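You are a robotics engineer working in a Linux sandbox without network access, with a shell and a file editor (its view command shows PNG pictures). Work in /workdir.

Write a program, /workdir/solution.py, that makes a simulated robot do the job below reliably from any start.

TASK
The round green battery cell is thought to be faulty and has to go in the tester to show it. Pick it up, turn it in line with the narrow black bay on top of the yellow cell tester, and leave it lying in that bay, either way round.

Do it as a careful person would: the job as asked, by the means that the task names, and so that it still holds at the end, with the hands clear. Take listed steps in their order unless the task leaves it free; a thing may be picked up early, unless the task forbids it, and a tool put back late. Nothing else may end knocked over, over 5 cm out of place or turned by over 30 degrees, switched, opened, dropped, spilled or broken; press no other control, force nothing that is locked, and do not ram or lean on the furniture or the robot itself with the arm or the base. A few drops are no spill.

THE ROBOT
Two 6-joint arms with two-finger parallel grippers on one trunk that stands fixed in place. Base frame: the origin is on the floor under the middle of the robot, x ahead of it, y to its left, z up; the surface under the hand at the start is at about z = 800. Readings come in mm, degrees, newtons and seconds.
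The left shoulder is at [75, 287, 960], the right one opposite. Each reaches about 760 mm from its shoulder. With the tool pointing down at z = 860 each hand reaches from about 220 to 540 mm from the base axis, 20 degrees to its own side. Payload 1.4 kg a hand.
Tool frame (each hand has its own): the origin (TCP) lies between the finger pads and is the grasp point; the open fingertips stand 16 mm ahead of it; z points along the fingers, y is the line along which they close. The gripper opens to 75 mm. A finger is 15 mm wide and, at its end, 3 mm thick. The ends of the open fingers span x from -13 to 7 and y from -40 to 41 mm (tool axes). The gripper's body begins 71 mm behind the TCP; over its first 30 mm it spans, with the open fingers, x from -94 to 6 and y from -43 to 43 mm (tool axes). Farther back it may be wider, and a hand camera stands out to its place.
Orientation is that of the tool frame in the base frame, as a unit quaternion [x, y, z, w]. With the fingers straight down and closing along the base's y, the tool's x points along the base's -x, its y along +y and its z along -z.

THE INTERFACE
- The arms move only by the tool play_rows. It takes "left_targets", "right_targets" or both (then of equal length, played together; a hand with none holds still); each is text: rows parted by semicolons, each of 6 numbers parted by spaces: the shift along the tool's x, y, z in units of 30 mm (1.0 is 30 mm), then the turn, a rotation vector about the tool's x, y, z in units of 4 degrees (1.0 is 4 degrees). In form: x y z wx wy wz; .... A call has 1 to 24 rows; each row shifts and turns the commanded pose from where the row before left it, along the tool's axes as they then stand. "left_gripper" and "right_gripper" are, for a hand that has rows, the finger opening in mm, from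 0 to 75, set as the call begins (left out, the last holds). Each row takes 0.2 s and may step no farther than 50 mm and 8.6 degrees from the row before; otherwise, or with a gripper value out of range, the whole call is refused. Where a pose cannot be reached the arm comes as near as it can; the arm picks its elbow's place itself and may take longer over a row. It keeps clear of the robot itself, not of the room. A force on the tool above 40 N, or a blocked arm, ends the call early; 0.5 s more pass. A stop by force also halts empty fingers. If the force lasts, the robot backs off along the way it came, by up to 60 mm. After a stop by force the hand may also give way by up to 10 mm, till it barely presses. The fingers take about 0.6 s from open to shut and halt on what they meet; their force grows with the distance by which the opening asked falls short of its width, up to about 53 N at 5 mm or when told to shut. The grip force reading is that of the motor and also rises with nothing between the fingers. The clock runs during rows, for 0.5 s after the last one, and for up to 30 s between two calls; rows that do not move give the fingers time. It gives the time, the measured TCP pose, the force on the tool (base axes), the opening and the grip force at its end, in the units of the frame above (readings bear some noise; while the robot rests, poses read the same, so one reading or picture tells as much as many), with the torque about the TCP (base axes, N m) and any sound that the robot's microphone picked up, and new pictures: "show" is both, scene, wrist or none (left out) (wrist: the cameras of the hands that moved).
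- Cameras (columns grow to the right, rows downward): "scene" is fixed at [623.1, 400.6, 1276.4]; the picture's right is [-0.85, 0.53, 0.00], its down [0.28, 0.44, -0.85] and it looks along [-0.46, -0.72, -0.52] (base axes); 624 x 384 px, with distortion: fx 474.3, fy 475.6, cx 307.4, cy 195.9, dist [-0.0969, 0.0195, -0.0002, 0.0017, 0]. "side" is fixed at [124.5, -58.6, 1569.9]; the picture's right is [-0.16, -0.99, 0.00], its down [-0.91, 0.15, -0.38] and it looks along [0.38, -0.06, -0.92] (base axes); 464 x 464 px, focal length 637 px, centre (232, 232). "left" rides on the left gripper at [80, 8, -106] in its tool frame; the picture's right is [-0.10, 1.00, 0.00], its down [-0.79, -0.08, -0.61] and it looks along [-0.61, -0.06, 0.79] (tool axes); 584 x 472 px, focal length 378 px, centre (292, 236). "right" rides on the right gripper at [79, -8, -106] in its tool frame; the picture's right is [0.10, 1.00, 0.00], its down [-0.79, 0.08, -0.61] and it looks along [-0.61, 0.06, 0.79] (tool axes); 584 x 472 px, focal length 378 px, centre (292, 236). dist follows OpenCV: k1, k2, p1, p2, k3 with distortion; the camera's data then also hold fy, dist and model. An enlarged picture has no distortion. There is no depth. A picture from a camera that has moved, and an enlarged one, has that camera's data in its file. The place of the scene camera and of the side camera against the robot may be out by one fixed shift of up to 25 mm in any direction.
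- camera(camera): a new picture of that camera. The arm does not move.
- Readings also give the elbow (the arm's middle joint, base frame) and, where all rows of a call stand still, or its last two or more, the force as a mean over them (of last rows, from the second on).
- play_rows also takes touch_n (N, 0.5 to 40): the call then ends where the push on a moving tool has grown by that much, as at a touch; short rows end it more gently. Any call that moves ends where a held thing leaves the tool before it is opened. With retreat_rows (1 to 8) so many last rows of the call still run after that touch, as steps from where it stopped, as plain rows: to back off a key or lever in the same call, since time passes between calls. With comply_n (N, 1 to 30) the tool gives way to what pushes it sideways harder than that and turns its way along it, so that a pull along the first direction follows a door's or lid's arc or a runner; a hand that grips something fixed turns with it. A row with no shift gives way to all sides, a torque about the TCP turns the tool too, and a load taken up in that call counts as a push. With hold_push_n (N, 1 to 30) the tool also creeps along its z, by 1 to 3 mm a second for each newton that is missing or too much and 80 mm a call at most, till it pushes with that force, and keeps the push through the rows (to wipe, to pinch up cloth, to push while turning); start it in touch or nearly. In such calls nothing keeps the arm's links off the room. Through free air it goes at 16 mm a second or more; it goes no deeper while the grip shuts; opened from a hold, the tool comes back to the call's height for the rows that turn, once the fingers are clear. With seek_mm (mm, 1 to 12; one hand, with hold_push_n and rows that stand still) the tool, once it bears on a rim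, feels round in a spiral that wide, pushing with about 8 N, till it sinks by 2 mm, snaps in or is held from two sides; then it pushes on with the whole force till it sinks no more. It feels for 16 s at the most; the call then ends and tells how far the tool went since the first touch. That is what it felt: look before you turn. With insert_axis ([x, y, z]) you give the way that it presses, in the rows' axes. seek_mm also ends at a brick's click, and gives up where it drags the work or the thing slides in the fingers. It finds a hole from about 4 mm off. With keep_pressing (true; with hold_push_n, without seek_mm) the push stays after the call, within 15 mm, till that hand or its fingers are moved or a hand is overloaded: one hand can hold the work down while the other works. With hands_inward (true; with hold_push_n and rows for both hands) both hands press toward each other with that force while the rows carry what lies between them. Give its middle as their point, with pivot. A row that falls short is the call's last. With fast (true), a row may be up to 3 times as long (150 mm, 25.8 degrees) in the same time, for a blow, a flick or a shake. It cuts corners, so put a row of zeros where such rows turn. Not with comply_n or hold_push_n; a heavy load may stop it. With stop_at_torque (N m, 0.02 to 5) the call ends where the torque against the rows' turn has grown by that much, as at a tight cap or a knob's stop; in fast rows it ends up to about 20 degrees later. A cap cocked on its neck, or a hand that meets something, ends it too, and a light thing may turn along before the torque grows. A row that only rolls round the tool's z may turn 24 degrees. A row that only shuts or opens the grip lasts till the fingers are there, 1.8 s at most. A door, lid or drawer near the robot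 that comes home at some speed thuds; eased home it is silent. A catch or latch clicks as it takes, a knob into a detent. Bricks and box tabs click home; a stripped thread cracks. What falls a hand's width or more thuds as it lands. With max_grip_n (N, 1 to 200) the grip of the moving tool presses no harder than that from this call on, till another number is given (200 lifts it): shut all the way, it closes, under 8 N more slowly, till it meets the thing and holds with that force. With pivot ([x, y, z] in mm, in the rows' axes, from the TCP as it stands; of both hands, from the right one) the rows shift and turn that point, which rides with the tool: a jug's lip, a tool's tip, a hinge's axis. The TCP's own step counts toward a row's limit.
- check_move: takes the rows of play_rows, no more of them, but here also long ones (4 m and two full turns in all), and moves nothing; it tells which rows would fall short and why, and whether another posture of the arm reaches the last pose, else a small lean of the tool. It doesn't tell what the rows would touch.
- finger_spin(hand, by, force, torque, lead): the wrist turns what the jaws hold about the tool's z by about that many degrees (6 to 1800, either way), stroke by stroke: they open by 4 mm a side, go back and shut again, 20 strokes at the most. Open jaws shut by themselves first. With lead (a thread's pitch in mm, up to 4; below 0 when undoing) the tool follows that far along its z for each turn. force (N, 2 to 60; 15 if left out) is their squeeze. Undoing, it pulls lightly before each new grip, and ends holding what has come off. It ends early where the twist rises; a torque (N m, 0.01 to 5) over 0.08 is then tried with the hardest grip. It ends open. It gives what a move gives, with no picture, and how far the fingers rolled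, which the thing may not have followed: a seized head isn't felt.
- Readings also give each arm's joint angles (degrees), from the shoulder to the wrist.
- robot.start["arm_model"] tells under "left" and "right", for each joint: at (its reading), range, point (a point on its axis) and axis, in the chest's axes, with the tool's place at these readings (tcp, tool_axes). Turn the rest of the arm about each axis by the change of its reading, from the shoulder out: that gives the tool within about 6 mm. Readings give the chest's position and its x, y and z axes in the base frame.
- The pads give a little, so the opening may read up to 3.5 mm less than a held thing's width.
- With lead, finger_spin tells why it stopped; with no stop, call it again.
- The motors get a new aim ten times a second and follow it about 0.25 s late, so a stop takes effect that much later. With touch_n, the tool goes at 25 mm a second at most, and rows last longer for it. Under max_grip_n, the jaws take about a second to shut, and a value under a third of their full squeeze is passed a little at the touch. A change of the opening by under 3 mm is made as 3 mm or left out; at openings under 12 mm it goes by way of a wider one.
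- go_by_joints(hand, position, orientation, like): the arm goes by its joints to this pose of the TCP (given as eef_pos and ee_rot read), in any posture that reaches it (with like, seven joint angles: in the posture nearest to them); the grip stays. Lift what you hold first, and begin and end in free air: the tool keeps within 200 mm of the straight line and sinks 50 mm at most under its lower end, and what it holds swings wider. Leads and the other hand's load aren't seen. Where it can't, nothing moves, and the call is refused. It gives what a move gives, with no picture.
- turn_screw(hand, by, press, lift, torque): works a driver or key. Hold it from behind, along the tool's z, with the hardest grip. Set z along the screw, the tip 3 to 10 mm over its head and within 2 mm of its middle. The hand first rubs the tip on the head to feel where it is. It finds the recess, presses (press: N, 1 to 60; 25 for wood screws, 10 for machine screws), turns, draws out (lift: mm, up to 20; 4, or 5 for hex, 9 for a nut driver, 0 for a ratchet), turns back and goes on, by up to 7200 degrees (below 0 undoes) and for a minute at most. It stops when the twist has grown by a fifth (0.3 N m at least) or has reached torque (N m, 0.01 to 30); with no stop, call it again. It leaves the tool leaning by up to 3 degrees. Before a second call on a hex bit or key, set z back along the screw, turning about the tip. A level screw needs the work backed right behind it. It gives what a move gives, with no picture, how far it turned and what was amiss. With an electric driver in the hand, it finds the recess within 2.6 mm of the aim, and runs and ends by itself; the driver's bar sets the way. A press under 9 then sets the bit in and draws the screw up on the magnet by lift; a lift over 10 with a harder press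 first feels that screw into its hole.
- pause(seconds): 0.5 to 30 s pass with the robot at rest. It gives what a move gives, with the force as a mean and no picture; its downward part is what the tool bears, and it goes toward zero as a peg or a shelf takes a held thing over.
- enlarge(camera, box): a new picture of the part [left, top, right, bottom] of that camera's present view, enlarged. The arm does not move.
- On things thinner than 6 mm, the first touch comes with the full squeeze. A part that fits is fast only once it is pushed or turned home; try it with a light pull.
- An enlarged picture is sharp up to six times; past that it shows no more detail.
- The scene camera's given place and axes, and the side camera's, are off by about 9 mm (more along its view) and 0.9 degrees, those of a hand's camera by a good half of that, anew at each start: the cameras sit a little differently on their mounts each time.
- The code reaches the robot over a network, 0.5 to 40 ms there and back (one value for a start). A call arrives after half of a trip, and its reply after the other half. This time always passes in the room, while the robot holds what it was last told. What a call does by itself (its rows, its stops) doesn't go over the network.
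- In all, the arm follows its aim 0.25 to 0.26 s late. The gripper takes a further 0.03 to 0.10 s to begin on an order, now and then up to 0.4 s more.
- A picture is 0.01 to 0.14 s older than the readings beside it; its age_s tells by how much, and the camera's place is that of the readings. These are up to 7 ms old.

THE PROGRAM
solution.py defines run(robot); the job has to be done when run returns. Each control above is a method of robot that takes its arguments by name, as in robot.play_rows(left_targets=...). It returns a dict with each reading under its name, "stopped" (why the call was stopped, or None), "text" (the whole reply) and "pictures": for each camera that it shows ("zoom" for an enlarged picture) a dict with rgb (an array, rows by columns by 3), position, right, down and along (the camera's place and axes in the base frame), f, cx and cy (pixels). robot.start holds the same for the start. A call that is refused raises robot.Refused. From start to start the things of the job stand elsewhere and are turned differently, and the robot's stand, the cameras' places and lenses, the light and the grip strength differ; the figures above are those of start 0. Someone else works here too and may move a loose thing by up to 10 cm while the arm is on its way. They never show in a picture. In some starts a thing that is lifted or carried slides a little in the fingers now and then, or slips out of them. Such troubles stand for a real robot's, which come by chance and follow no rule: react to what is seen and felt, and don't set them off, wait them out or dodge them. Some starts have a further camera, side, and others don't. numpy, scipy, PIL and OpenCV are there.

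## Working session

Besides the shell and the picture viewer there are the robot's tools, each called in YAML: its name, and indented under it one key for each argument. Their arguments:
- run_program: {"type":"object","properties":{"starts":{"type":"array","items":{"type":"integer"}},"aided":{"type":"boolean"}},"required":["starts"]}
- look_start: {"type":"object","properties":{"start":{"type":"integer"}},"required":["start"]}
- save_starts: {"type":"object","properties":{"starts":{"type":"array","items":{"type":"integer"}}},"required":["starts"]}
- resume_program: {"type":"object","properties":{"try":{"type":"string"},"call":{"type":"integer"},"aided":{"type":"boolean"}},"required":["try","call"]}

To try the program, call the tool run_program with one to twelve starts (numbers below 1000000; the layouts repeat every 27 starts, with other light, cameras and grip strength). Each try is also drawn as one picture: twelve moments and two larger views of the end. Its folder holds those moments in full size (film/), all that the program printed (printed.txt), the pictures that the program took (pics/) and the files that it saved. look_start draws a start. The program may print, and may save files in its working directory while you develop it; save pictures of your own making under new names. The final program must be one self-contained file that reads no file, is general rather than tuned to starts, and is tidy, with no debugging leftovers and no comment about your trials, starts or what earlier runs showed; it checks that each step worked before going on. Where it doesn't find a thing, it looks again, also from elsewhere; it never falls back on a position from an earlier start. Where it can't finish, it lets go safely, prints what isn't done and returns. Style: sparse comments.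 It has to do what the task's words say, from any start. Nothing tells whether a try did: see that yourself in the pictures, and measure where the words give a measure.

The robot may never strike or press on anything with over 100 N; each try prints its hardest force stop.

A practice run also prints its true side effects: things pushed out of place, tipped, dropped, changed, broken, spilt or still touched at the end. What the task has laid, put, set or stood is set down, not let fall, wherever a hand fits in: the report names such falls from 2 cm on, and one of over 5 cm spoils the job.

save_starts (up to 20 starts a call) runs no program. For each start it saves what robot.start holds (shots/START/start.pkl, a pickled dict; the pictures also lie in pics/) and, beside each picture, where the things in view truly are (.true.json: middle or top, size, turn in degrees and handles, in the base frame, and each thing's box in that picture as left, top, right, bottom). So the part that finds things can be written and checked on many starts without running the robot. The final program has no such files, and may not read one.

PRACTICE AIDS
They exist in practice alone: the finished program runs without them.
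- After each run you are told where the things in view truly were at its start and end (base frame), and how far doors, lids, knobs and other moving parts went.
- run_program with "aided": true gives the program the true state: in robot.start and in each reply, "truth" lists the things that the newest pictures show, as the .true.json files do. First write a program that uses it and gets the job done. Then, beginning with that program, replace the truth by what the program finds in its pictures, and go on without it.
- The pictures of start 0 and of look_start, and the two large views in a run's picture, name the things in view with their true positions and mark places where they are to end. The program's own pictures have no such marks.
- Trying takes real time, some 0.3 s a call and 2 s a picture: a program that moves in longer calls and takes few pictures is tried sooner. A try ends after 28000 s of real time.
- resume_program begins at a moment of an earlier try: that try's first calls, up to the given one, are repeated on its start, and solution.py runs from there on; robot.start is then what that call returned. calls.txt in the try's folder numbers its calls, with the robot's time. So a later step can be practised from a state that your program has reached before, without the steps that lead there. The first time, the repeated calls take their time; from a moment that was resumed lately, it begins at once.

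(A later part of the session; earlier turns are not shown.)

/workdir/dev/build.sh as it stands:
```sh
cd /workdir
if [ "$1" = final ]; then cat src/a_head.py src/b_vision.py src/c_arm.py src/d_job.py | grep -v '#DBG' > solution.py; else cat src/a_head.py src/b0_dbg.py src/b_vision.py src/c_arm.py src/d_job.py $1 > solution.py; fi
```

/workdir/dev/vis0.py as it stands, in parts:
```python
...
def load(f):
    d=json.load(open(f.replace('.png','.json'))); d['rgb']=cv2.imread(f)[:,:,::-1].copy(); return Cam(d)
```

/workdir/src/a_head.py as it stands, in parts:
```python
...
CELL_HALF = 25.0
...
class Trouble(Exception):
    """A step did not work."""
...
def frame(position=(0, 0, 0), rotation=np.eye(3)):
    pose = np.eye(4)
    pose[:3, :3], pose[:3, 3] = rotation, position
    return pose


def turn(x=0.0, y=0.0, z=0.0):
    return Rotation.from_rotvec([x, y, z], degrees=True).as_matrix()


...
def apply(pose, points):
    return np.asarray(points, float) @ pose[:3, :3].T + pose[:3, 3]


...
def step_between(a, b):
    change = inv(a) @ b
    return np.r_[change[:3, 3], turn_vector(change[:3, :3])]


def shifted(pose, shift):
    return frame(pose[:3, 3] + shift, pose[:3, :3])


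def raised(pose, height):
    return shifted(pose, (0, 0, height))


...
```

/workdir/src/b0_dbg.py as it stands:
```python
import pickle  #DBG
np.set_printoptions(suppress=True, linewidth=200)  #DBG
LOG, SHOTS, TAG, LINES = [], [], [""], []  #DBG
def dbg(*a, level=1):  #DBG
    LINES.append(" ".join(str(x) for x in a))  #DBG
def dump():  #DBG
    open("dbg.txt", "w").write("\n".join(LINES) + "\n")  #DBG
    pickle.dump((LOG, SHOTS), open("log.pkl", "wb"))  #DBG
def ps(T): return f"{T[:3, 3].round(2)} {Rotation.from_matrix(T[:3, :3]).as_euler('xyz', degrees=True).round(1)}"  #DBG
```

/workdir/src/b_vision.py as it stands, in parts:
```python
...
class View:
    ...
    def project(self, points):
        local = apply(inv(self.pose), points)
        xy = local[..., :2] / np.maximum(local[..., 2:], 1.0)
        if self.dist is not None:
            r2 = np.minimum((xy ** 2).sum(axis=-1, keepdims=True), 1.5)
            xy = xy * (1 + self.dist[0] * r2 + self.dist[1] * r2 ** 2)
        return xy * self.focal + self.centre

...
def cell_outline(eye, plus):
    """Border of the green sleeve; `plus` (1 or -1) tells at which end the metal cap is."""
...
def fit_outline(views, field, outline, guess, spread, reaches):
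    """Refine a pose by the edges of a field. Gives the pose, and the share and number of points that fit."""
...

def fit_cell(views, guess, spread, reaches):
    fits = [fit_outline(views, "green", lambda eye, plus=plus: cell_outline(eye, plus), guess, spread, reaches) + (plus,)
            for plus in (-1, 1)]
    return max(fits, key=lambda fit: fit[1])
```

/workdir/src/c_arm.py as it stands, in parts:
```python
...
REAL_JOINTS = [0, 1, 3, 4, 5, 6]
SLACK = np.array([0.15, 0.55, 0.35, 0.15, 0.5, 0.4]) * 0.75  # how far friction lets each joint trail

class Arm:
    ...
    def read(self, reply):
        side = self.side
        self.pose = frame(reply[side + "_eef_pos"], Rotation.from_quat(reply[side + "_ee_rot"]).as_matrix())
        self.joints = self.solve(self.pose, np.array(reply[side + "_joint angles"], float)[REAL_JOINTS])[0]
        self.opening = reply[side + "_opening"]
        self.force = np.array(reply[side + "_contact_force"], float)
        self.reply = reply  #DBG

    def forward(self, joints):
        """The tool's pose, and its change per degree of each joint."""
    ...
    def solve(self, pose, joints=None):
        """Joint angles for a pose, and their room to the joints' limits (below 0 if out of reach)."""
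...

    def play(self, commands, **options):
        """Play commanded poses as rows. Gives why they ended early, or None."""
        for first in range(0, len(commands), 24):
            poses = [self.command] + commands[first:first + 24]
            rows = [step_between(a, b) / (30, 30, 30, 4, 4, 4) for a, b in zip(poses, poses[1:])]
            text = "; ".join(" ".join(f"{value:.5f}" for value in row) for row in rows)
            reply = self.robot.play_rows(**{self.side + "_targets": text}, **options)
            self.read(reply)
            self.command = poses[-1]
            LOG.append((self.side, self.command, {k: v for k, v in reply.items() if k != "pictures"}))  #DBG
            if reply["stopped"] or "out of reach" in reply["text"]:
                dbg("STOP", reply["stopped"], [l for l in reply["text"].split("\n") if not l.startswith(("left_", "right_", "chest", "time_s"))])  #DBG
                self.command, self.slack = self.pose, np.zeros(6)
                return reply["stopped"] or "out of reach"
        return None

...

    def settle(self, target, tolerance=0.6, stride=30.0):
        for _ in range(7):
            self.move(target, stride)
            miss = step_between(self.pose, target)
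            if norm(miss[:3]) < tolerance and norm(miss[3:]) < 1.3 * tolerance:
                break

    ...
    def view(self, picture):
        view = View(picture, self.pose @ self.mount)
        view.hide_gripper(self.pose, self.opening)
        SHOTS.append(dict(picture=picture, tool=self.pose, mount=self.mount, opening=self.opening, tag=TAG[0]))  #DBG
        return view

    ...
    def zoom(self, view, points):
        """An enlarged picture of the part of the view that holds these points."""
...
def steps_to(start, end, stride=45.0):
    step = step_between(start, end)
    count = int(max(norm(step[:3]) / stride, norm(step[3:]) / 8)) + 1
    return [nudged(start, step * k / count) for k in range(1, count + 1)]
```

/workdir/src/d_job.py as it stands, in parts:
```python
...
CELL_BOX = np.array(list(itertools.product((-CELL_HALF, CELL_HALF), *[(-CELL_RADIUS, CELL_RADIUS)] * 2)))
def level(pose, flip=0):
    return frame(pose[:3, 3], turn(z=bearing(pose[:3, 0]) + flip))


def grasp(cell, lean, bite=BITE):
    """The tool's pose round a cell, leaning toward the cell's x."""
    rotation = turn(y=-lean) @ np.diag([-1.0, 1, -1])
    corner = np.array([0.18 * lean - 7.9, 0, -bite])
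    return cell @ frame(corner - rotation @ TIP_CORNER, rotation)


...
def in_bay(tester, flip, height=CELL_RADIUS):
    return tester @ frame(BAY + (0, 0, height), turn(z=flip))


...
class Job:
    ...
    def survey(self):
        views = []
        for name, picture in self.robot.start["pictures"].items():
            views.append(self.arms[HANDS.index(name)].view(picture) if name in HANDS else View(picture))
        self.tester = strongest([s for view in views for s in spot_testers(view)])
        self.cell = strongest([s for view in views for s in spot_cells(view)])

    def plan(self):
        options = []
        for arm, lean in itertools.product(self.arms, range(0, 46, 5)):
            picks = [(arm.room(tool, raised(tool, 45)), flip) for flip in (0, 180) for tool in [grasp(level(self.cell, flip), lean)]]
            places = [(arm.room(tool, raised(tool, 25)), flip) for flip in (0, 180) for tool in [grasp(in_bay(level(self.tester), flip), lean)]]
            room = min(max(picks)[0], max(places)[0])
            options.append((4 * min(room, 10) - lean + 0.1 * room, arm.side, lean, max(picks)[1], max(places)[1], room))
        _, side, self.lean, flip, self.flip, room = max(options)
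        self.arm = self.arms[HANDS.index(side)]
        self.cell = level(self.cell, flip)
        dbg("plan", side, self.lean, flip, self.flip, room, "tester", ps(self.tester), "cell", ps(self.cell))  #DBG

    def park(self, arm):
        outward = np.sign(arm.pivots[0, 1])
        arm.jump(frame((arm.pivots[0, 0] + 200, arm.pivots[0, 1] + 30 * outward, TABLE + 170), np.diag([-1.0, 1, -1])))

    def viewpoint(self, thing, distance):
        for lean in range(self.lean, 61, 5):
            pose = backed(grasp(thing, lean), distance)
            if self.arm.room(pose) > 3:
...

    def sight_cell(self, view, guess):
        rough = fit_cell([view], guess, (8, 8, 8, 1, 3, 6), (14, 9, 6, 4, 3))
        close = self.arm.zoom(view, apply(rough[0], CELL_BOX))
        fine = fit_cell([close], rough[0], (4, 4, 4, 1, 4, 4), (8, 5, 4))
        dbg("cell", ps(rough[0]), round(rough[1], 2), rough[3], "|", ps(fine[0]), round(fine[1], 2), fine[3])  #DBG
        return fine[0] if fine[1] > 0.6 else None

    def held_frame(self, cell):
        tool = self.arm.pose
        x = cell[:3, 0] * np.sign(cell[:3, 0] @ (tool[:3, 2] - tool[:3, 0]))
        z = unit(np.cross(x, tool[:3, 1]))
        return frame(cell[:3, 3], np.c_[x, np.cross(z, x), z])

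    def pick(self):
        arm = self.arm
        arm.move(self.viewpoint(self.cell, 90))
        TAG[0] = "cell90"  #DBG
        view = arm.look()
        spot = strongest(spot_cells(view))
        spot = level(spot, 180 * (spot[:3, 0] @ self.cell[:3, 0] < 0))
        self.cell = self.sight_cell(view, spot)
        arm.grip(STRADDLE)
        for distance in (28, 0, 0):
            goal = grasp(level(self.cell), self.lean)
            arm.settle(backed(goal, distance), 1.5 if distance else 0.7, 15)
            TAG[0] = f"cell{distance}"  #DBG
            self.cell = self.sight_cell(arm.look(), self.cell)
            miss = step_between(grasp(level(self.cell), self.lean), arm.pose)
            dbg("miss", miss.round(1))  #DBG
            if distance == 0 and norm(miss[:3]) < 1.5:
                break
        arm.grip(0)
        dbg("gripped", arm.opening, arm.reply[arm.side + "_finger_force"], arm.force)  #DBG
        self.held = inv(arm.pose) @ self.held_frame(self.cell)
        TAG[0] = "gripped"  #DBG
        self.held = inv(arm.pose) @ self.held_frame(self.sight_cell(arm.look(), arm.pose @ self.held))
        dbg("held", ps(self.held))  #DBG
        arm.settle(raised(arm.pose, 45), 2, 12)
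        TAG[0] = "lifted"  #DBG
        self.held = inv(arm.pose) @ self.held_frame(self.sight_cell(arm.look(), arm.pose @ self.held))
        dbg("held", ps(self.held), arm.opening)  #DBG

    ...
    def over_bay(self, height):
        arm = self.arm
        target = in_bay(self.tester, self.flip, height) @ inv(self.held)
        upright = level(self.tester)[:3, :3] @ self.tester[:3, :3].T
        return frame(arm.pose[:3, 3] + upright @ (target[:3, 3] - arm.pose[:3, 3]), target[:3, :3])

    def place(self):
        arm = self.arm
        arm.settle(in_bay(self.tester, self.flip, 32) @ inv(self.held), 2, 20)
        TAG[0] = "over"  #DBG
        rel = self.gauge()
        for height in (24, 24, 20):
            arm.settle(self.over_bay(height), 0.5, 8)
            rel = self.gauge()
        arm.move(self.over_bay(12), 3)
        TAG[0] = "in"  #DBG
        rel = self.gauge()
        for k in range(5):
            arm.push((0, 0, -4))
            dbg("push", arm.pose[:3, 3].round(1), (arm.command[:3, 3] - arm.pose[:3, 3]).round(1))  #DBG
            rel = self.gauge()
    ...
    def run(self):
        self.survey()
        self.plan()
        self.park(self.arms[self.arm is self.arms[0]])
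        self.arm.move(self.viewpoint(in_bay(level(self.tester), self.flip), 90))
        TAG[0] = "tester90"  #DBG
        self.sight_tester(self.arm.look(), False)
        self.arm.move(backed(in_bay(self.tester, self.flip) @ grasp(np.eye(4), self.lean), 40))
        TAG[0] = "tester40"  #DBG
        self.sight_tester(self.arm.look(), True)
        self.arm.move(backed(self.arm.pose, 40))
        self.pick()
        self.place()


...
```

View /workdir/dev/m1.png

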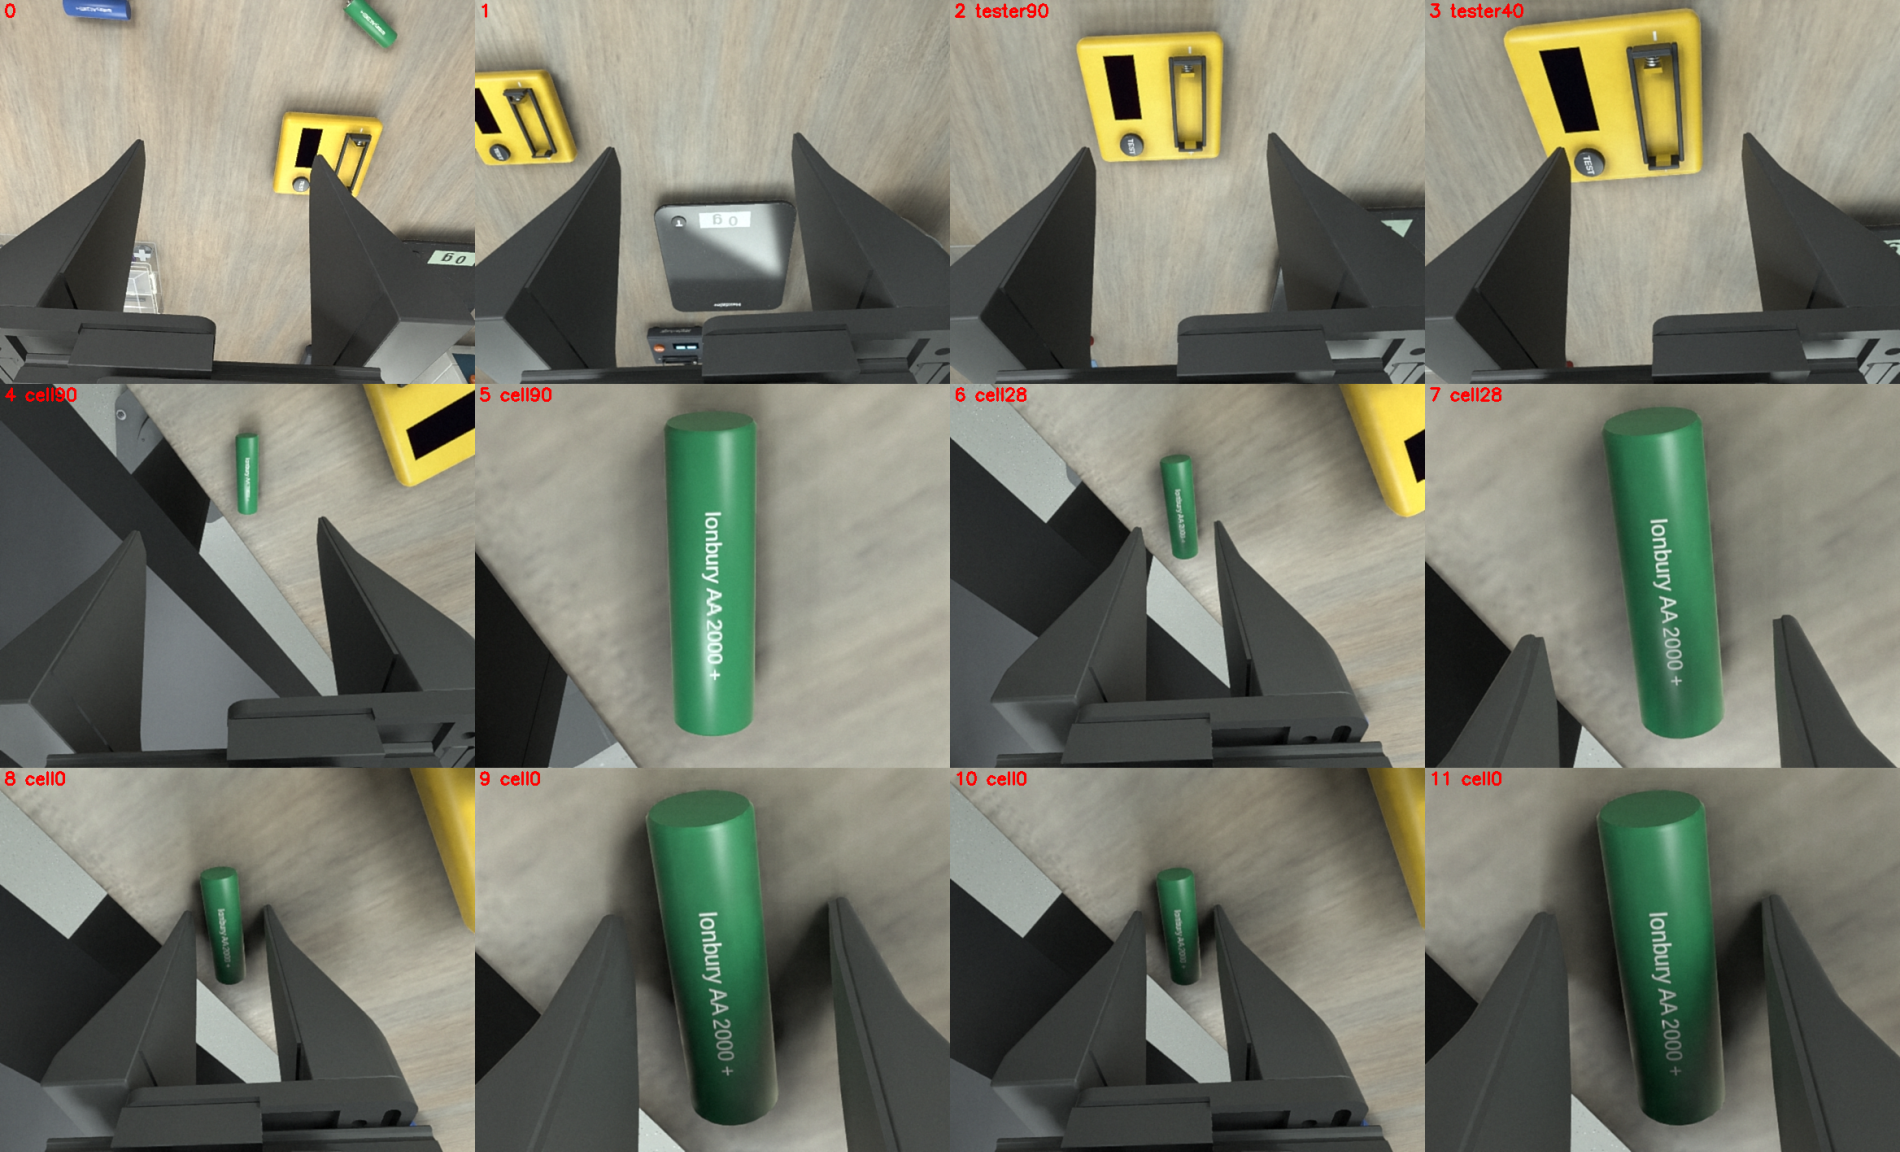

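```bash
cd /workdir; python3 - <<'EOF'
import pickle,numpy as np
np.set_printoptions(suppress=True,linewidth=200)
L,S=pickle.load(open('runs/008_start3/log.pkl','rb'))
for side,c,r in L:
    print(c[:3,3].round(2),r['left_eef_pos'],r['left_joint angles'],r['left_contact_force'],r['left_moment'],r['time_s'],[l for l in r['text'].split('\n') if not l.startswith(('left_','right_','chest','time_s'))])
EOF
tail -22 runs/008_start3/calls.txt | cut -c1-250
```

```text
[341.43  73.3  929.21] [339.7, 74.0, 932.9] [34.7, 27.9, 0.0, 80.4, 71.7, 89.6, 35.0] [-3.5, 3.5, -1.6] [-0.03, 0.04, -0.07] 4.5 ["left joints allow a turn about the tool's z of: [160.0, -80.0]"]
[356.03  79.93 875.49] [356.9, 77.7, 881.0] [33.2, 31.1, 0.0, 87.3, 59.8, 89.7, 30.5] [-0.3, -0.1, 0.3] [0.01, 0.01, -0.01] 6.5 ["left joints allow a turn about the tool's z of: [150.0, -90.0]"]
[357.44  79.3  922.58] [354.3, 79.5, 917.2] [33.3, 29.4, 0.0, 81.6, 67.8, 89.9, 30.4] [-0.5, -0.3, -1.6] [0.0, 0.0, -0.03] 7.7 ["left joints allow a turn about the tool's z of: [150.0, -90.0]"]
[224.75  67.   911.02] [226.0, 67.6, 909.5] [62.0, 9.1, 0.0, 110.9, 59.6, 89.8, -59.1] [-2.3, 1.6, 0.2] [-0.05, -0.06, 0.06] 11.8 ["left joints allow a turn about the tool's z of: [50.0, -190.0]"]
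[224.75  67.   911.02] [225.9, 66.5, 909.6] [62.2, 9.1, 0.0, 110.9, 59.4, 90.0, -59.3] [2.0, -2.5, 0.9] [0.01, 0.04, 0.0] 13.7 ["left joints allow a turn about the tool's z of: [50.0, -190.0]"]
[231.76  60.82 846.8 ] [231.2, 58.5, 851.3] [62.1, 16.0, 0.0, 116.6, 47.2, 89.8, -61.9] [-0.6, -1.3, 1.5] [0.04, 0.0, 0.06] 15.4 ["left joints allow a turn about the tool's z of: [50.0, -190.0]"]
[235.83  58.52 846.72] [233.2, 59.7, 848.1] [62.0, 16.9, 0.0, 116.5, 47.1, 90.4, -62.5] [-1.4, 3.1, -0.3] [-0.02, 0.06, 0.01] 16.4 ["left joints allow a turn about the tool's z of: [50.0, -190.0]"]
[232.5   57.84 849.42] [232.1, 57.3, 847.6] [62.0, 16.8, 0.0, 116.6, 46.7, 89.7, -62.5] [1.6, -3.2, -1.1] [0.06, -0.02, 0.01] 17.3 ["left joints allow a turn about the tool's z of: [50.0, -190.0]"]
[234.15  61.14 851.52] [231.5, 60.7, 848.9] [61.9, 16.4, 0.0, 116.8, 47.2, 89.9, -62.3] [0.9, -0.9, -2.1] [-0.01, 0.01, -0.03] 18.2 ["left joints allow a turn about the tool's z of: [50.0, -190.0]"]
[237.22  55.77 853.1 ] [234.3, 57.9, 848.6] [61.9, 16.4, 0.0, 116.8, 46.4, 90.2, -62.8] [-0.3, -0.9, -1.7] [-0.01, 0.03, 0.01] 19.2 ["left joints allow a turn about the tool's z of: [50.0, -190.0]"]
[232.24  56.09 853.18] [231.2, 58.3, 849.0] [61.9, 16.4, 0.0, 116.7, 46.9, 89.5, -62.2] [0.9, -0.3, -0.5] [0.03, -0.03, -0.05] 20.1 ["left joints allow a turn about the tool's z of: [50.0, -190.0]"]
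[233.11  61.48 817.55] [233.4, 59.2, 819.2] [61.9, 19.9, 0.0, 120.0, 39.8, 90.3, -62.1] [-0.5, 0.4, 1.5] [-0.02, 0.06, 0.0] 21.6 ["left joints allow a turn about the tool's z of: [0.0, -190.0]"]
[231.03  58.15 817.82] [232.5, 58.8, 819.1] [62.1, 19.9, 0.0, 120.0, 39.9, 90.2, -62.0] [-1.6, 2.2, 1.7] [-0.09, 0.0, 0.01] 22.5 ["left joints allow a turn about the tool's z of: [0.0, -190.0]"]
[230.21  60.77 815.53] [232.8, 58.9, 819.0] [62.0, 20.1, 0.0, 119.8, 40.0, 90.1, -61.9] [-1.2, 2.3, 1.7] [-0.02, -0.06, -0.01] 23.4 ["left joints allow a turn about the tool's z of: [0.0, -190.0]"]
[228.93  60.73 814.78] [233.0, 59.0, 819.0] [61.9, 20.1, 0.0, 119.8, 40.0, 90.1, -61.9] [-1.4, 0.8, 3.2] [-0.02, -0.05, -0.02] 24.3 ["left joints allow a turn about the tool's z of: [0.0, -190.0]"]
[228.23  60.76 814.03] [233.0, 59.0, 819.0] [61.9, 20.1, 0.0, 119.8, 40.0, 90.1, -61.9] [-1.9, 1.6, 3.3] [0.01, -0.03, -0.05] 25.3 ["left joints allow a turn about the tool's z of: [0.0, -190.0]"]
[227.24  60.99 813.29] [233.0, 59.0, 819.0] [61.9, 20.1, 0.0, 119.8, 40.0, 90.1, -61.9] [-1.7, 1.4, 2.1] [-0.07, -0.09, -0.02] 26.2 ["left joints allow a turn about the tool's z of: [0.0, -190.0]"]
[226.26  61.22 812.55] [233.0, 59.0, 819.0] [61.9, 20.1, 0.0, 119.8, 40.0, 90.1, -61.9] [-0.8, 2.5, 4.3] [-0.06, -0.09, -0.04] 27.1 ["left joints allow a turn about the tool's z of: [0.0, -190.0]"]
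[225.23  60.62 817.01] [232.3, 58.7, 819.4] [62.1, 20.0, 0.0, 119.9, 40.0, 90.1, -61.9] [2.2, -2.9, 0.1] [0.04, -0.05, -0.04] 28.2 ["left joints allow a turn about the tool's z of: [10.0, -190.0]"]
[224.03  61.55 817.13] [232.2, 58.9, 819.3] [62.0, 19.9, 0.0, 119.9, 40.1, 90.0, -61.8] [1.9, -2.9, -0.5] [0.07, -0.05, -0.03] 29.1 ["left joints allow a turn about the tool's z of: [10.0, -190.0]"]
[223.59  61.83 817.32] [230.6, 60.6, 819.6] [62.1, 20.0, 0.0, 119.9, 40.7, 89.9, -62.1] [-0.5, -0.9, -0.3] [-0.04, -0.05, 0.03] 30.1 ["left joints allow a turn about the tool's z of: [10.0, -190.0]"]
[226.09  60.87 817.56] [230.8, 60.2, 819.6] [62.2, 19.8, 0.0, 120.1, 40.2, 90.1, -61.4] [1.7, -2.0, 0.2] [0.0, 0.03, -0.01] 31.0 ["left joints allow a turn about the tool's z of: [10.0, -190.0]"]
[226.22  58.45 815.41] [231.4, 60.7, 819.2] [61.9, 19.8, 0.0, 120.1, 40.2, 89.9, -61.9] [0.1, 0.4, 1.7] [-0.05, -0.04, 0.02] 31.9 ["left joints allow a turn about the tool's z of: [10.0, -190.0]"]
[226.99  57.45 816.18] [230.8, 59.8, 819.5] [62.2, 19.9, 0.0, 120.0, 40.3, 90.1, -61.6] [-0.5, 1.5, 1.0] [-0.06, 0.01, -0.01] 32.8 ["left joints allow a turn about the tool's z of: [10.0, -190.0]"]
[228.92  57.42 816.17] [231.1, 60.3, 819.3] [62.1, 19.9, 0.0, 120.0, 40.3, 90.1, -61.9] [-1.6, 2.5, 0.7] [0.07, 0.0, 0.02] 33.8 ["left joints allow a turn about the tool's z of: [10.0, -190.0]"]
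15 19.2 s play_rows
16 20.1 s play_rows
17 20.1 s camera
18 20.2 s enlarge
19 21.6 s play_rows
20 22.5 s play_rows
21 23.4 s play_rows
22 24.3 s play_rows
23 25.3 s play_rows
24 26.2 s play_rows
25 27.1 s play_rows
26 27.1 s camera
27 27.2 s enlarge
28 28.2 s play_rows
29 29.1 s play_rows
30 30.1 s play_rows
31 31.0 s play_rows
32 31.9 s play_rows
33 32.8 s play_rows
34 33.8 s play_rows
35 33.8 s camera
36 33.9 s enlarge
```

```bash
cd /workdir; cat > dev/e5.py <<'EOF'

def run(robot):
    import time
    j=Job(robot)
    for a in j.arms: j.park(a)
    a=j.arms[0]
    def check(poses):
        poses=[a.command]+poses
        rows=[step_between(p,q)/(30,30,30,4,4,4) for p,q in zip(poses,poses[1:])]
        t=time.time()
        r=robot.check_move(**{a.side+'_targets':"; ".join(" ".join(f"{v:.5f}" for v in row) for row in rows)})
        return r['text'][:330], round(time.time()-t,2)
    for yaw,lean in((-124,0),(-124,15),(-90,0),(-45,0),(0,0),(30,0),(0,15)):
        g=[grasp(frame((x,60,807),turn(z=yaw)),lean) for x in range(260,170,-10)]
        print(yaw,lean,check([raised(g[0],100)]+g))
    for k,v in robot.start.items():
        if k not in('pictures','arm_model','truth') and not k.startswith(('left','right')): print(k,str(v)[:300])
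EOF
sh dev/build.sh dev/e5.py
```

```text
(no output)
```

run_program:
  starts: [3]
  aided: true

```text
start 3: the program ran to its end; ended at 2 s after 9 calls; force stops 0; side effects: none; picture: runs/009_start3/film.png
truly, at the start (base frame, mm): rechargeable cell middle [232.0, 71.0, 807.0], turned -122.0 degrees; tester bay top [357.0, 84.0, 822.0], turned 0.0 degrees; tester spring contact middle [332.0, 84.0, 829.0], slid to -0.0 (shut 0.0, open 4.0); load test button middle [384.0, 40.0, 825.0], slid to -0.0 (shut 0.0, open 3.0); cell tester middle [357.0, 60.0, 817.0], turned 0.0 degrees; rechargeable cell middle [237.0, -150.0, 807.0], turned -90.0 degrees; parts scale tare button middle [489.0, 205.0, 819.0], slid to -0.0 (shut 0.0, open 2.0); parts scale middle [575.0, 260.0, 809.0], turned -90.0 degrees; direction pad middle [527.0, -148.0, 806.0], turned -90.0 degrees; compartment divider middle [539.0, -193.0, 821.0], turned -90.0 degrees; direction pad middle [544.0, -174.0, 806.0], turned -65.0 degrees; flex film bag middle [559.0, -218.0, 841.0], its own corners [[534.0, -181.0, 842.0], [538.0, -258.0, 837.0], [577.0, -248.0, 842.0], [586.0, -184.0, 841.0]], 100% lying open; parts dish middle [560.0, 460.0, 821.0], turned -90.0 degrees; flex film bag middle [566.0, -227.0, 840.0], its own corners [[531.0, -176.0, 841.0], [534.0, -273.0, 835.0], [598.0, -276.0, 841.0], [602.0, -183.0, 837.0]], 100% lying open; battery cover middle [584.0, -201.0, 805.0], turned -91.0 degrees; organiser lid middle [587.0, -253.0, 849.0], turned to -0.0 degrees (shut 0.0, open 185.0)
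truly, at the end (base frame, mm): rechargeable cell middle [232.0, 71.0, 807.0], turned -122.0 degrees; tester bay top [357.0, 84.0, 822.0], turned 0.0 degrees; rechargeable cell middle [237.0, -150.0, 807.0], turned -90.0 degrees; tester spring contact middle [332.0, 84.0, 829.0], slid to -0.0 (shut 0.0, open 4.0); parts scale tare button middle [489.0, 205.0, 819.0], slid to -0.0 (shut 0.0, open 2.0); compartment divider middle [539.0, -309.0, 821.0], turned -90.0 degrees; large two-key contact pad middle [533.0, -338.0, 806.0], turned -90.0 degrees; cell tester middle [357.0, 60.0, 817.0], turned 0.0 degrees; wide four-key contact pad middle [545.0, -340.0, 803.0], turned -90.0 degrees; round four-way contact pad middle [548.0, -293.0, 803.0], turned -90.0 degrees; diamond four-key contact pad middle [551.0, -347.0, 805.0], turned -90.0 degrees; compartment divider middle [539.0, -193.0, 821.0], turned -90.0 degrees; flex film bag middle [559.0, -218.0, 841.0], its own corners [[534.0, -181.0, 842.0], [538.0, -258.0, 837.0], [577.0, -248.0, 842.0], [586.0, -184.0, 841.0]], 100% lying open; load test button middle [384.0, 40.0, 825.0], slid to -0.0 (shut 0.0, open 3.0); flex film bag middle [566.0, -227.0, 840.0], its own corners [[531.0, -176.0, 841.0], [534.0, -273.0, 835.0], [598.0, -276.0, 841.0], [602.0, -183.0, 837.0]], 100% lying open; glossy ribbed trigger middle [580.0, -293.0, 834.0], turned -90.0 degrees
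truly, parts that move: tester spring contact slides from 0 (shut) to 4 (open) mm: -0 at the start, -0 to -0 on the way, -0 at the end; load test button slides from 0 (shut) to 3 (open) mm: -0 at the start, -0 to -0 on the way, -0 at the end; parts scale tare button slides from 0 (shut) to 2 (open) mm: -0 at the start, -0 to -0 on the way, -0 at the end; organiser lid turns from 0 (shut) to 185 (open) degrees: -0 at the start, -0 to -0 on the way, -0 at the end
-124 0 ("left hand would fall short: row 5, 6, 7, 8, 9, 10 (row 5: the arm would meet the robot's body; short by 11.0 mm and 0.0 degrees; no clear posture reaches the last pose from here)", 0.32)
-124 15 ("left hand would fall short: row 6, 7, 8, 9, 10 (row 6: the arm would meet the robot's body; short by 5.0 mm and 0.0 degrees; no clear posture reaches the last pose from here)", 0.31)
-90 0 ("left hand would fall short: row 7, 8, 9, 10 (row 7: the arm would meet the robot's body; short by 10.0 mm and 0.0 degrees; no clear posture reaches the last pose from here)", 0.26)
-45 0 ("left hand would fall short: row 8, 9, 10 (row 8: the arm would meet the robot's body; short by 11.0 mm and 0.0 degrees; no clear posture reaches the last pose from here)", 0.23)
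0 0 ('every row is in reach', 0.19)
30 0 ("left hand would fall short: row 9, 10 (row 9: the arm would meet the robot's body; short by 9.0 mm and 0.0 degrees; no clear posture reaches the last pose from here)", 0.26)
0 15 ("left hand would fall short: row 10 (row 10: the arm would meet the robot's body; short by 4.0 mm and 0.0 degrees; no clear posture reaches the last pose from here; it does with the tool turned by [-10.0, 11.0, -3.0] degrees about the base axes)", 0.22)
stopped None
text time_s: 0.0
left_eef_pos: [307.2, 247.7, 990.4]
left_ee_rot: [0.001, 1.0, 0.001, 0.001]
left_contact_force: [-0.4, -0.1, 0.5]
left_moment: [0.0, -0.01, 0.01]
left_opening: 75.0
left_finger_force: 0.0
left_joint angles: [10.3, 5.1, 0.0, 97.0, 77.9, 90.1, 10.2]
left_elbow: [103.0, 291.8, 1223.0]
right
time_s 0.0
chest position [-0.1, -0.2, 960.1]
chest axes [[1.0, -0.0002, 0.0], [0.0002, 1.0, 0.0], [0.0, 0.0, 1.0]]
```

```bash
cd /workdir; python3 - <<'EOF'
import re
p='src/c_arm.py'; s=open(p).read()
old=s[s.index('    def play(self'):s.index('    def settle(self')]
new='''    def rows(self, commands):
        poses = [self.command] + commands
        rows = [step_between(a, b) / (30, 30, 30, 4, 4, 4) for a, b in zip(poses, poses[1:])]
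        return {self.side + "_targets": "; ".join(" ".join(f"{value:.5f}" for value in row) for row in rows)}

    def is_clear(self, *poses):
        """Whether the arm can go through these poses without meeting the robot itself."""
        commands, joints = [], self.joints
        for pose in poses:
            goal = self.solve(pose)[0]
            commands += [self.forward((joints + goal) / 2)[0], pose]
            joints = goal
        return "short" not in self.robot.check_move(**self.rows(commands))["text"]

    def play(self, commands, **options):
        """Play commanded poses as rows. Gives why they ended early, or None."""
        for first in range(0, len(commands), 24):
            reply = self.robot.play_rows(**self.rows(commands[first:first + 24]), **options)
            self.read(reply)
            self.command = commands[first:first + 24][-1]
            LOG.append((self.side, self.command, {k: v for k, v in reply.items() if k != "pictures"}))  #DBG
            if reply["stopped"] or "out of reach" in reply["text"]:
                dbg("STOP", reply["stopped"], [l for l in reply["text"].split("\\n") if not l.startswith(("left_", "right_", "chest", "time_s"))])  #DBG
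                self.command, self.slack = self.pose, np.zeros(6)
                return reply["stopped"] or "out of reach"
        return None

    def move(self, target, stride=30.0):
        """Go straight to a pose, leading each joint by what it trails."""
        before = self.joints
        goal, room = self.solve(target, before if norm(step_between(self.pose, target)[3:]) < 30 else None)
        if room < -3:
            raise Trouble("a pose is out of the arm's reach")
        # The wrist joints jerk on tiny turns, so the arm joints stand in for them.
        tiny = np.where(abs(goal - before)[3:] < 0.6, (goal - before)[3:], 0)
        slope = self.forward(goal)[1]
        goal = goal + np.r_[np.linalg.solve(slope[:3, :3], slope[:3, 3:] @ tiny), -tiny]
        shift = target[:3, 3] - self.pose[:3, 3]
        count = int(max(norm(shift) / stride, abs(goal - before)[3:].sum() / 6, abs(goal - before)[0] / 5)) + 1
        asked = self.solve(self.command, before)[0]
        sag = asked - before - self.slack
        joints, slack, commands = before, self.slack, []
        for part in np.arange(1, count + 1) / count:
            between = before + part * (goal - before)
            pose = frame(self.pose[:3, 3] + part * shift, self.forward(between)[0][:3, :3])
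            joints, last = self.solve(pose, between)[0], joints
            slack = np.where(abs(joints - last) > 0.05, np.sign(joints - last) * SLACK, slack)
            lead = np.clip(joints + sag + slack, self.limits[:, 0] + 0.5, self.limits[:, 1] - 0.5)
            commands += steps_to(commands[-1] if commands else self.command, self.forward(lead)[0])
        stopped = self.play(commands + commands[-1:])
        if stopped:
            raise Trouble(f"the move was stopped ({stopped})")
        went = self.joints - before
        taken_up = np.clip(self.slack + lead - asked - went, -SLACK, SLACK)
        self.slack = np.where(abs(went) > 0.2, slack, taken_up)
        dbg("   move", count, "err", (self.pose[:3, 3] - target[:3, 3]).round(1), step_between(target, self.pose)[3:].round(1), "need", (goal - before).round(2), "went", went.round(2), "lag", (lead - self.joints).round(2), "F", self.force, level=2)  #DBG

'''
s=s.replace(old,new).replace('SLACK = np.array([0.15, 0.55, 0.35, 0.15, 0.5, 0.4]) * 0.75','SLACK = np.array([0.12, 0.42, 0.25, 0.05, 0.25, 0.25])')
s=s.replace('norm(miss[3:]) < 1.3 * tolerance','norm(miss[3:]) < 1 + tolerance / 2')
open(p,'w').write(s)

p='src/b_vision.py'; s=open(p).read()
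old=s[s.index('def fit_cell('):]
new='''def fit_cell(views, guess, plus, spread, reaches):
    return fit_outline(views, "green", lambda eye: cell_outline(eye, plus), guess, spread, reaches)


def cap_end(view, cell):
    """Which end of the cell (1 or -1) has the metal cap, going by the end that faces the camera."""
    near = 1 if apply(inv(cell), view.pose[:3, 3])[0] > 0 else -1
    face = [(near * CELL_HALF, y, z) for y in range(-3, 4) for z in range(-3, 4)]
    u, v = view.project(apply(cell, face)).T
    green = map_coordinates(view.is_green.astype(float), [v, u], order=0).mean()
    return -near if green > 0.75 else near


'''
s=s.replace(old,new); open(p,'w').write(s)

p='src/d_job.py'; s=open(p).read()
old=s[s.index('    def plan('):s.index('    def park(')]
new='''    def plan(self):
        options = []
        for arm, lean in itertools.product(self.arms, range(0, 46, 5)):
            picks = [grasp(level(self.cell, flip), lean) for flip in (0, 180)]
            places = [grasp(in_bay(level(self.tester), flip), lean) for flip in (0, 180)]
            pick_rooms = [arm.room(tool, raised(tool, 45)) for tool in picks]
            place_rooms = [arm.room(tool, raised(tool, 25)) for tool in places]
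            for i, k in itertools.product((0, 1), repeat=2):
                room = min(pick_rooms[i], place_rooms[k])
                if room > 0:
                    options.append((4 * min(room, 10) - lean + 0.1 * room, arm, lean, i, k, picks[i], places[k], room))
        for _, arm, lean, i, k, pick, place, room in sorted(options, key=lambda option: -option[0]):
            if arm.is_clear(raised(pick, 45), shifted(pick, (-25, 0, -5)), raised(pick, 45), raised(place, 25), place):
                self.arm, self.lean, self.flip, self.cell = arm, lean, 180 * k, level(self.cell, 180 * i)
                dbg("plan", arm.side, self.lean, i, self.flip, room, "tester", ps(self.tester), "cell", ps(self.cell))  #DBG
                return
            dbg("blocked", arm.side, lean, i, k)  #DBG

'''
s=s.replace(old,new)
old=s[s.index('    def sight_cell('):s.index('    def held_frame(')]
new='''    def sight_cell(self, view, guess, fresh=False):
        rough = fit_cell([view], guess, self.plus, (8, 8, 8, 1, 3, 6), (14, 9, 6, 4, 3))
        if fresh:
            self.plus = cap_end(view, rough[0])
        close = self.arm.zoom(view, apply(rough[0], CELL_BOX))
        fine = fit_cell([close], rough[0], self.plus, (4, 4, 4, 1, 4, 4), (8, 5, 4))
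        dbg("cell", ps(rough[0]), round(rough[1], 2), self.plus, "|", ps(fine[0]), round(fine[1], 2))  #DBG
        SHOTS[-1].update(cell=fine[0], plus=self.plus, tester=self.tester); SHOTS[-2].update(cell=fine[0], plus=self.plus, tester=self.tester)  #DBG
        return fine[0] if fine[1] > 0.7 else guess

'''
s=s.replace(old,new)
s=s.replace("self.cell = self.sight_cell(view, spot)","self.plus = 0\n        self.cell = self.sight_cell(view, spot, True)")
s=s.replace('''        self.survey()
        self.plan()
        self.park(self.arms[self.arm is self.arms[0]])
''','''        self.survey()
        for arm in self.arms:
            self.park(arm)
        self.plan()
''')
s=s.replace("1.5 if distance else 0.7","1.5 if distance else 0.8").replace("self.over_bay(height), 0.5","self.over_bay(height), 0.7")
open(p,'w').write(s)
EOF
sh dev/build.sh
```

```text
(no output)
```

run_program:
  starts: [3]
  aided: true

```text
start 3: the program crashed; ended at 4 s after 26 calls; force stops 0; side effects: none; picture: runs/010_start3/film.png
truly, at the start (base frame, mm): rechargeable cell middle [232.0, 71.0, 807.0], turned -122.0 degrees; tester bay top [357.0, 84.0, 822.0], turned 0.0 degrees; tester spring contact middle [332.0, 84.0, 829.0], slid to -0.0 (shut 0.0, open 4.0); load test button middle [384.0, 40.0, 825.0], slid to -0.0 (shut 0.0, open 3.0); cell tester middle [357.0, 60.0, 817.0], turned 0.0 degrees; rechargeable cell middle [237.0, -150.0, 807.0], turned -90.0 degrees; parts scale tare button middle [489.0, 205.0, 819.0], slid to -0.0 (shut 0.0, open 2.0); parts scale middle [575.0, 260.0, 809.0], turned -90.0 degrees; direction pad middle [527.0, -148.0, 806.0], turned -90.0 degrees; compartment divider middle [539.0, -193.0, 821.0],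 turned -90.0 degrees; direction pad middle [544.0, -174.0, 806.0], turned -65.0 degrees; flex film bag middle [559.0, -218.0, 841.0], its own corners [[534.0, -181.0, 842.0], [538.0, -258.0, 837.0], [577.0, -248.0, 842.0], [586.0, -184.0, 841.0]], 100% lying open; parts dish middle [560.0, 460.0, 821.0], turned -90.0 degrees; flex film bag middle [566.0, -227.0, 840.0], its own corners [[531.0, -176.0, 841.0], [534.0, -273.0, 835.0], [598.0, -276.0, 841.0], [602.0, -183.0, 837.0]], 100% lying open; battery cover middle [584.0, -201.0, 805.0], turned -91.0 degrees; organiser lid middle [587.0, -253.0, 849.0], turned to -0.0 degrees (shut 0.0, open 185.0)
truly, at the end (base frame, mm): rechargeable cell middle [232.0, 71.0, 807.0], turned -122.0 degrees; tester bay top [357.0, 84.0, 822.0], turned 0.0 degrees; rechargeable cell middle [237.0, -150.0, 807.0], turned -90.0 degrees; tester spring contact middle [332.0, 84.0, 829.0], slid to -0.0 (shut 0.0, open 4.0); parts scale tare button middle [489.0, 205.0, 819.0], slid to -0.0 (shut 0.0, open 2.0); compartment divider middle [539.0, -309.0, 821.0], turned -90.0 degrees; large two-key contact pad middle [533.0, -338.0, 806.0], turned -90.0 degrees; cell tester middle [357.0, 60.0, 817.0], turned 0.0 degrees; wide four-key contact pad middle [545.0, -340.0, 803.0], turned -90.0 degrees; round four-way contact pad middle [548.0, -293.0, 803.0], turned -90.0 degrees; diamond four-key contact pad middle [551.0, -347.0, 805.0], turned -90.0 degrees; compartment divider middle [539.0, -193.0, 821.0], turned -90.0 degrees; flex film bag middle [559.0, -218.0, 841.0], its own corners [[534.0, -181.0, 842.0], [538.0, -258.0, 837.0], [577.0, -248.0, 842.0], [586.0, -184.0, 841.0]], 100% lying open; load test button middle [384.0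, 40.0, 825.0], slid to -0.0 (shut 0.0, open 3.0); flex film bag middle [566.0, -227.0, 840.0], its own corners [[531.0, -176.0, 841.0], [534.0, -273.0, 835.0], [598.0, -276.0, 841.0], [602.0, -183.0, 837.0]], 100% lying open; glossy ribbed trigger middle [580.0, -293.0, 834.0], turned -90.0 degrees
truly, parts that move: tester spring contact slides from 0 (shut) to 4 (open) mm: -0 at the start, -0 to -0 on the way, -0 at the end; load test button slides from 0 (shut) to 3 (open) mm: -0 at the start, -0 to -0 on the way, -0 at the end; parts scale tare button slides from 0 (shut) to 2 (open) mm: -0 at the start, -0 to -0 on the way, -0 at the end; organiser lid turns from 0 (shut) to 185 (open) degrees: -0 at the start, -0 to -0 on the way, -0 at the end
Traceback (most recent call last):
  File "solution.py", line 770, in run
    Job(robot).run()
    ~~~~~~~~~~~~~~^^
  File "solution.py", line 757, in run
    self.arm.move(self.viewpoint(in_bay(level(self.tester), self.flip), 90))
    ^^^^^^^^
AttributeError: 'Job' object has no attribute 'arm'. Did you mean: 'arms'?
```

```bash
cd /workdir; cat runs/010_start3/dbg.txt; sed -n 1,6p runs/010_start3/calls.txt; python3 - <<'EOF'
p='/workdir/src/c_arm.py'; s=open(p).read()
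s=s.replace('''        return "short" not in self.robot.check_move(**self.rows(commands))["text"]
''','''        text = self.robot.check_move(**self.rows(commands))["text"]
        dbg(text[:200])  #DBG
        return "short" not in text
''')
open(p,'w').write(s)
EOF
cat > dev/e5.py <<'EOF'

def run(robot):
    j=Job(robot); j.survey()
    for a in j.arms: j.park(a)
    j.plan()
    dump()
    out={}
    for a in j.arms:
      for y in (60,):
        for lean in (0,15):
          row=[]
          for yaw in range(-180,180,30):
            g=[grasp(frame((x,y,807),turn(z=yaw)),lean) for x in range(280,140,-10)]
            if a.room(g[0],g[8])<0: continue
            q=a.solve(g[0])[0]
            t=robot.check_move(**a.rows([a.forward((a.joints+q)/2)[0],raised(g[0],60)]+g))['text']
            import re
            m=re.search(r'\(row (\d+): (.*?); short by ([\d.]+)',t)
            row.append((yaw,(280-10*(int(m[1])-3)+float(m[3]),m[2][-12:]) if m else None))
          print(a.side,y,lean,row)
EOF
sh dev/build.sh dev/e5.py
```

```text
blocked left 0 1 0
blocked left 0 0 0
blocked right 0 0 0
blocked left 5 1 0
blocked right 5 0 0
blocked left 5 0 0
blocked right 10 0 0
blocked left 10 1 0
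blocked right 15 0 0
blocked left 15 1 0
blocked right 20 0 0
blocked left 20 1 0
blocked right 25 0 0
blocked left 25 1 0
blocked left 10 0 0
blocked right 30 0 0
blocked left 30 1 0
blocked right 35 0 0
blocked left 35 1 0
blocked right 40 0 0
blocked left 40 1 0
blocked left 15 0 0
blocked left 45 1 0
blocked right 45 0 0
1 1.7 s go_by_joints
2 3.0 s go_by_joints
3 3.7 s check_move
4 3.8 s check_move
5 3.8 s check_move
6 3.8 s check_move
```

run_program:
  starts: [3]
  aided: true

```text
start 3: the program ran to its end; ended at 5 s after 56 calls; force stops 0; side effects: none; picture: runs/011_start3/film.png
truly, at the start (base frame, mm): rechargeable cell middle [232.0, 71.0, 807.0], turned -122.0 degrees; tester bay top [357.0, 84.0, 822.0], turned 0.0 degrees; tester spring contact middle [332.0, 84.0, 829.0], slid to -0.0 (shut 0.0, open 4.0); load test button middle [384.0, 40.0, 825.0], slid to -0.0 (shut 0.0, open 3.0); cell tester middle [357.0, 60.0, 817.0], turned 0.0 degrees; rechargeable cell middle [237.0, -150.0, 807.0], turned -90.0 degrees; parts scale tare button middle [489.0, 205.0, 819.0], slid to -0.0 (shut 0.0, open 2.0); parts scale middle [575.0, 260.0, 809.0], turned -90.0 degrees; direction pad middle [527.0, -148.0, 806.0], turned -90.0 degrees; compartment divider middle [539.0, -193.0, 821.0], turned -90.0 degrees; direction pad middle [544.0, -174.0, 806.0], turned -65.0 degrees; flex film bag middle [559.0, -218.0, 841.0], its own corners [[534.0, -181.0, 842.0], [538.0, -258.0, 837.0], [577.0, -248.0, 842.0], [586.0, -184.0, 841.0]], 100% lying open; parts dish middle [560.0, 460.0, 821.0], turned -90.0 degrees; flex film bag middle [566.0, -227.0, 840.0], its own corners [[531.0, -176.0, 841.0], [534.0, -273.0, 835.0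], [598.0, -276.0, 841.0], [602.0, -183.0, 837.0]], 100% lying open; battery cover middle [584.0, -201.0, 805.0], turned -91.0 degrees; organiser lid middle [587.0, -253.0, 849.0], turned to -0.0 degrees (shut 0.0, open 185.0)
truly, at the end (base frame, mm): rechargeable cell middle [232.0, 71.0, 807.0], turned -122.0 degrees; tester bay top [357.0, 84.0, 822.0], turned 0.0 degrees; rechargeable cell middle [237.0, -150.0, 807.0], turned -90.0 degrees; tester spring contact middle [332.0, 84.0, 829.0], slid to -0.0 (shut 0.0, open 4.0); parts scale tare button middle [489.0, 205.0, 819.0], slid to -0.0 (shut 0.0, open 2.0); compartment divider middle [539.0, -309.0, 821.0], turned -90.0 degrees; large two-key contact pad middle [533.0, -338.0, 806.0], turned -90.0 degrees; cell tester middle [357.0, 60.0, 817.0], turned 0.0 degrees; wide four-key contact pad middle [545.0, -340.0, 803.0], turned -90.0 degrees; round four-way contact pad middle [548.0, -293.0, 803.0], turned -90.0 degrees; diamond four-key contact pad middle [551.0, -347.0, 805.0], turned -90.0 degrees; compartment divider middle [539.0, -193.0, 821.0], turned -90.0 degrees; flex film bag middle [559.0, -218.0, 841.0], its own corners [[534.0, -181.0, 842.0], [538.0, -258.0, 837.0], [577.0, -248.0, 842.0], [586.0, -184.0, 841.0]], 100% lying open; load test button middle [384.0, 40.0, 825.0], slid to -0.0 (shut 0.0, open 3.0); flex film bag middle [566.0, -227.0, 840.0], its own corners [[531.0, -176.0, 841.0], [534.0, -273.0, 835.0], [598.0, -276.0, 841.0], [602.0, -183.0, 837.0]], 100% lying open; glossy ribbed trigger middle [580.0, -293.0, 834.0], turned -90.0 degrees
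truly, parts that move: tester spring contact slides from 0 (shut) to 4 (open) mm: -0 at the start, -0 to -0 on the way, -0 at the end; load test button slides from 0 (shut) to 3 (open) mm: -0 at the start, -0 to -0 on the way, -0 at the end; parts scale tare button slides from 0 (shut) to 2 (open) mm: -0 at the start, -0 to -0 on the way, -0 at the end; organiser lid turns from 0 (shut) to 185 (open) degrees: -0 at the start, -0 to -0 on the way, -0 at the end
left 60 0 [(-150, (242.0, "robot's body")), (-120, (242.0, "robot's body")), (-90, (222.0, "robot's body")), (-60, (216.0, "robot's body")), (-30, (199.0, "robot's body")), (0, (174.0, "robot's body")), (30, (199.0, "robot's body")), (60, (216.0, "robot's body"))]
left 60 15 [(-150, (217.0, "robot's body")), (-120, (225.0, "robot's body")), (-90, (222.0, "robot's body")), (-60, (222.0, "robot's body")), (-30, (209.0, "robot's body")), (0, (184.0, "robot's body")), (30, (208.0, "robot's body"))]
right 60 0 [(-180, (221.0, "robot's body")), (-30, (201.0, "robot's body")), (0, (174.0, "robot's body")), (30, (200.0, "robot's body")), (60, (217.0, "robot's body")), (90, (222.0, "robot's body")), (120, (242.0, "robot's body")), (150, (242.0, "robot's body"))]
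right 60 15 [(-30, (209.0, "robot's body")), (0, (185.0, "robot's body")), (30, (209.0, "robot's body")), (60, (222.0, "robot's body")), (90, (222.0, "robot's body")), (120, (225.0, "robot's body")), (150, (217.0, "robot's body"))]
```

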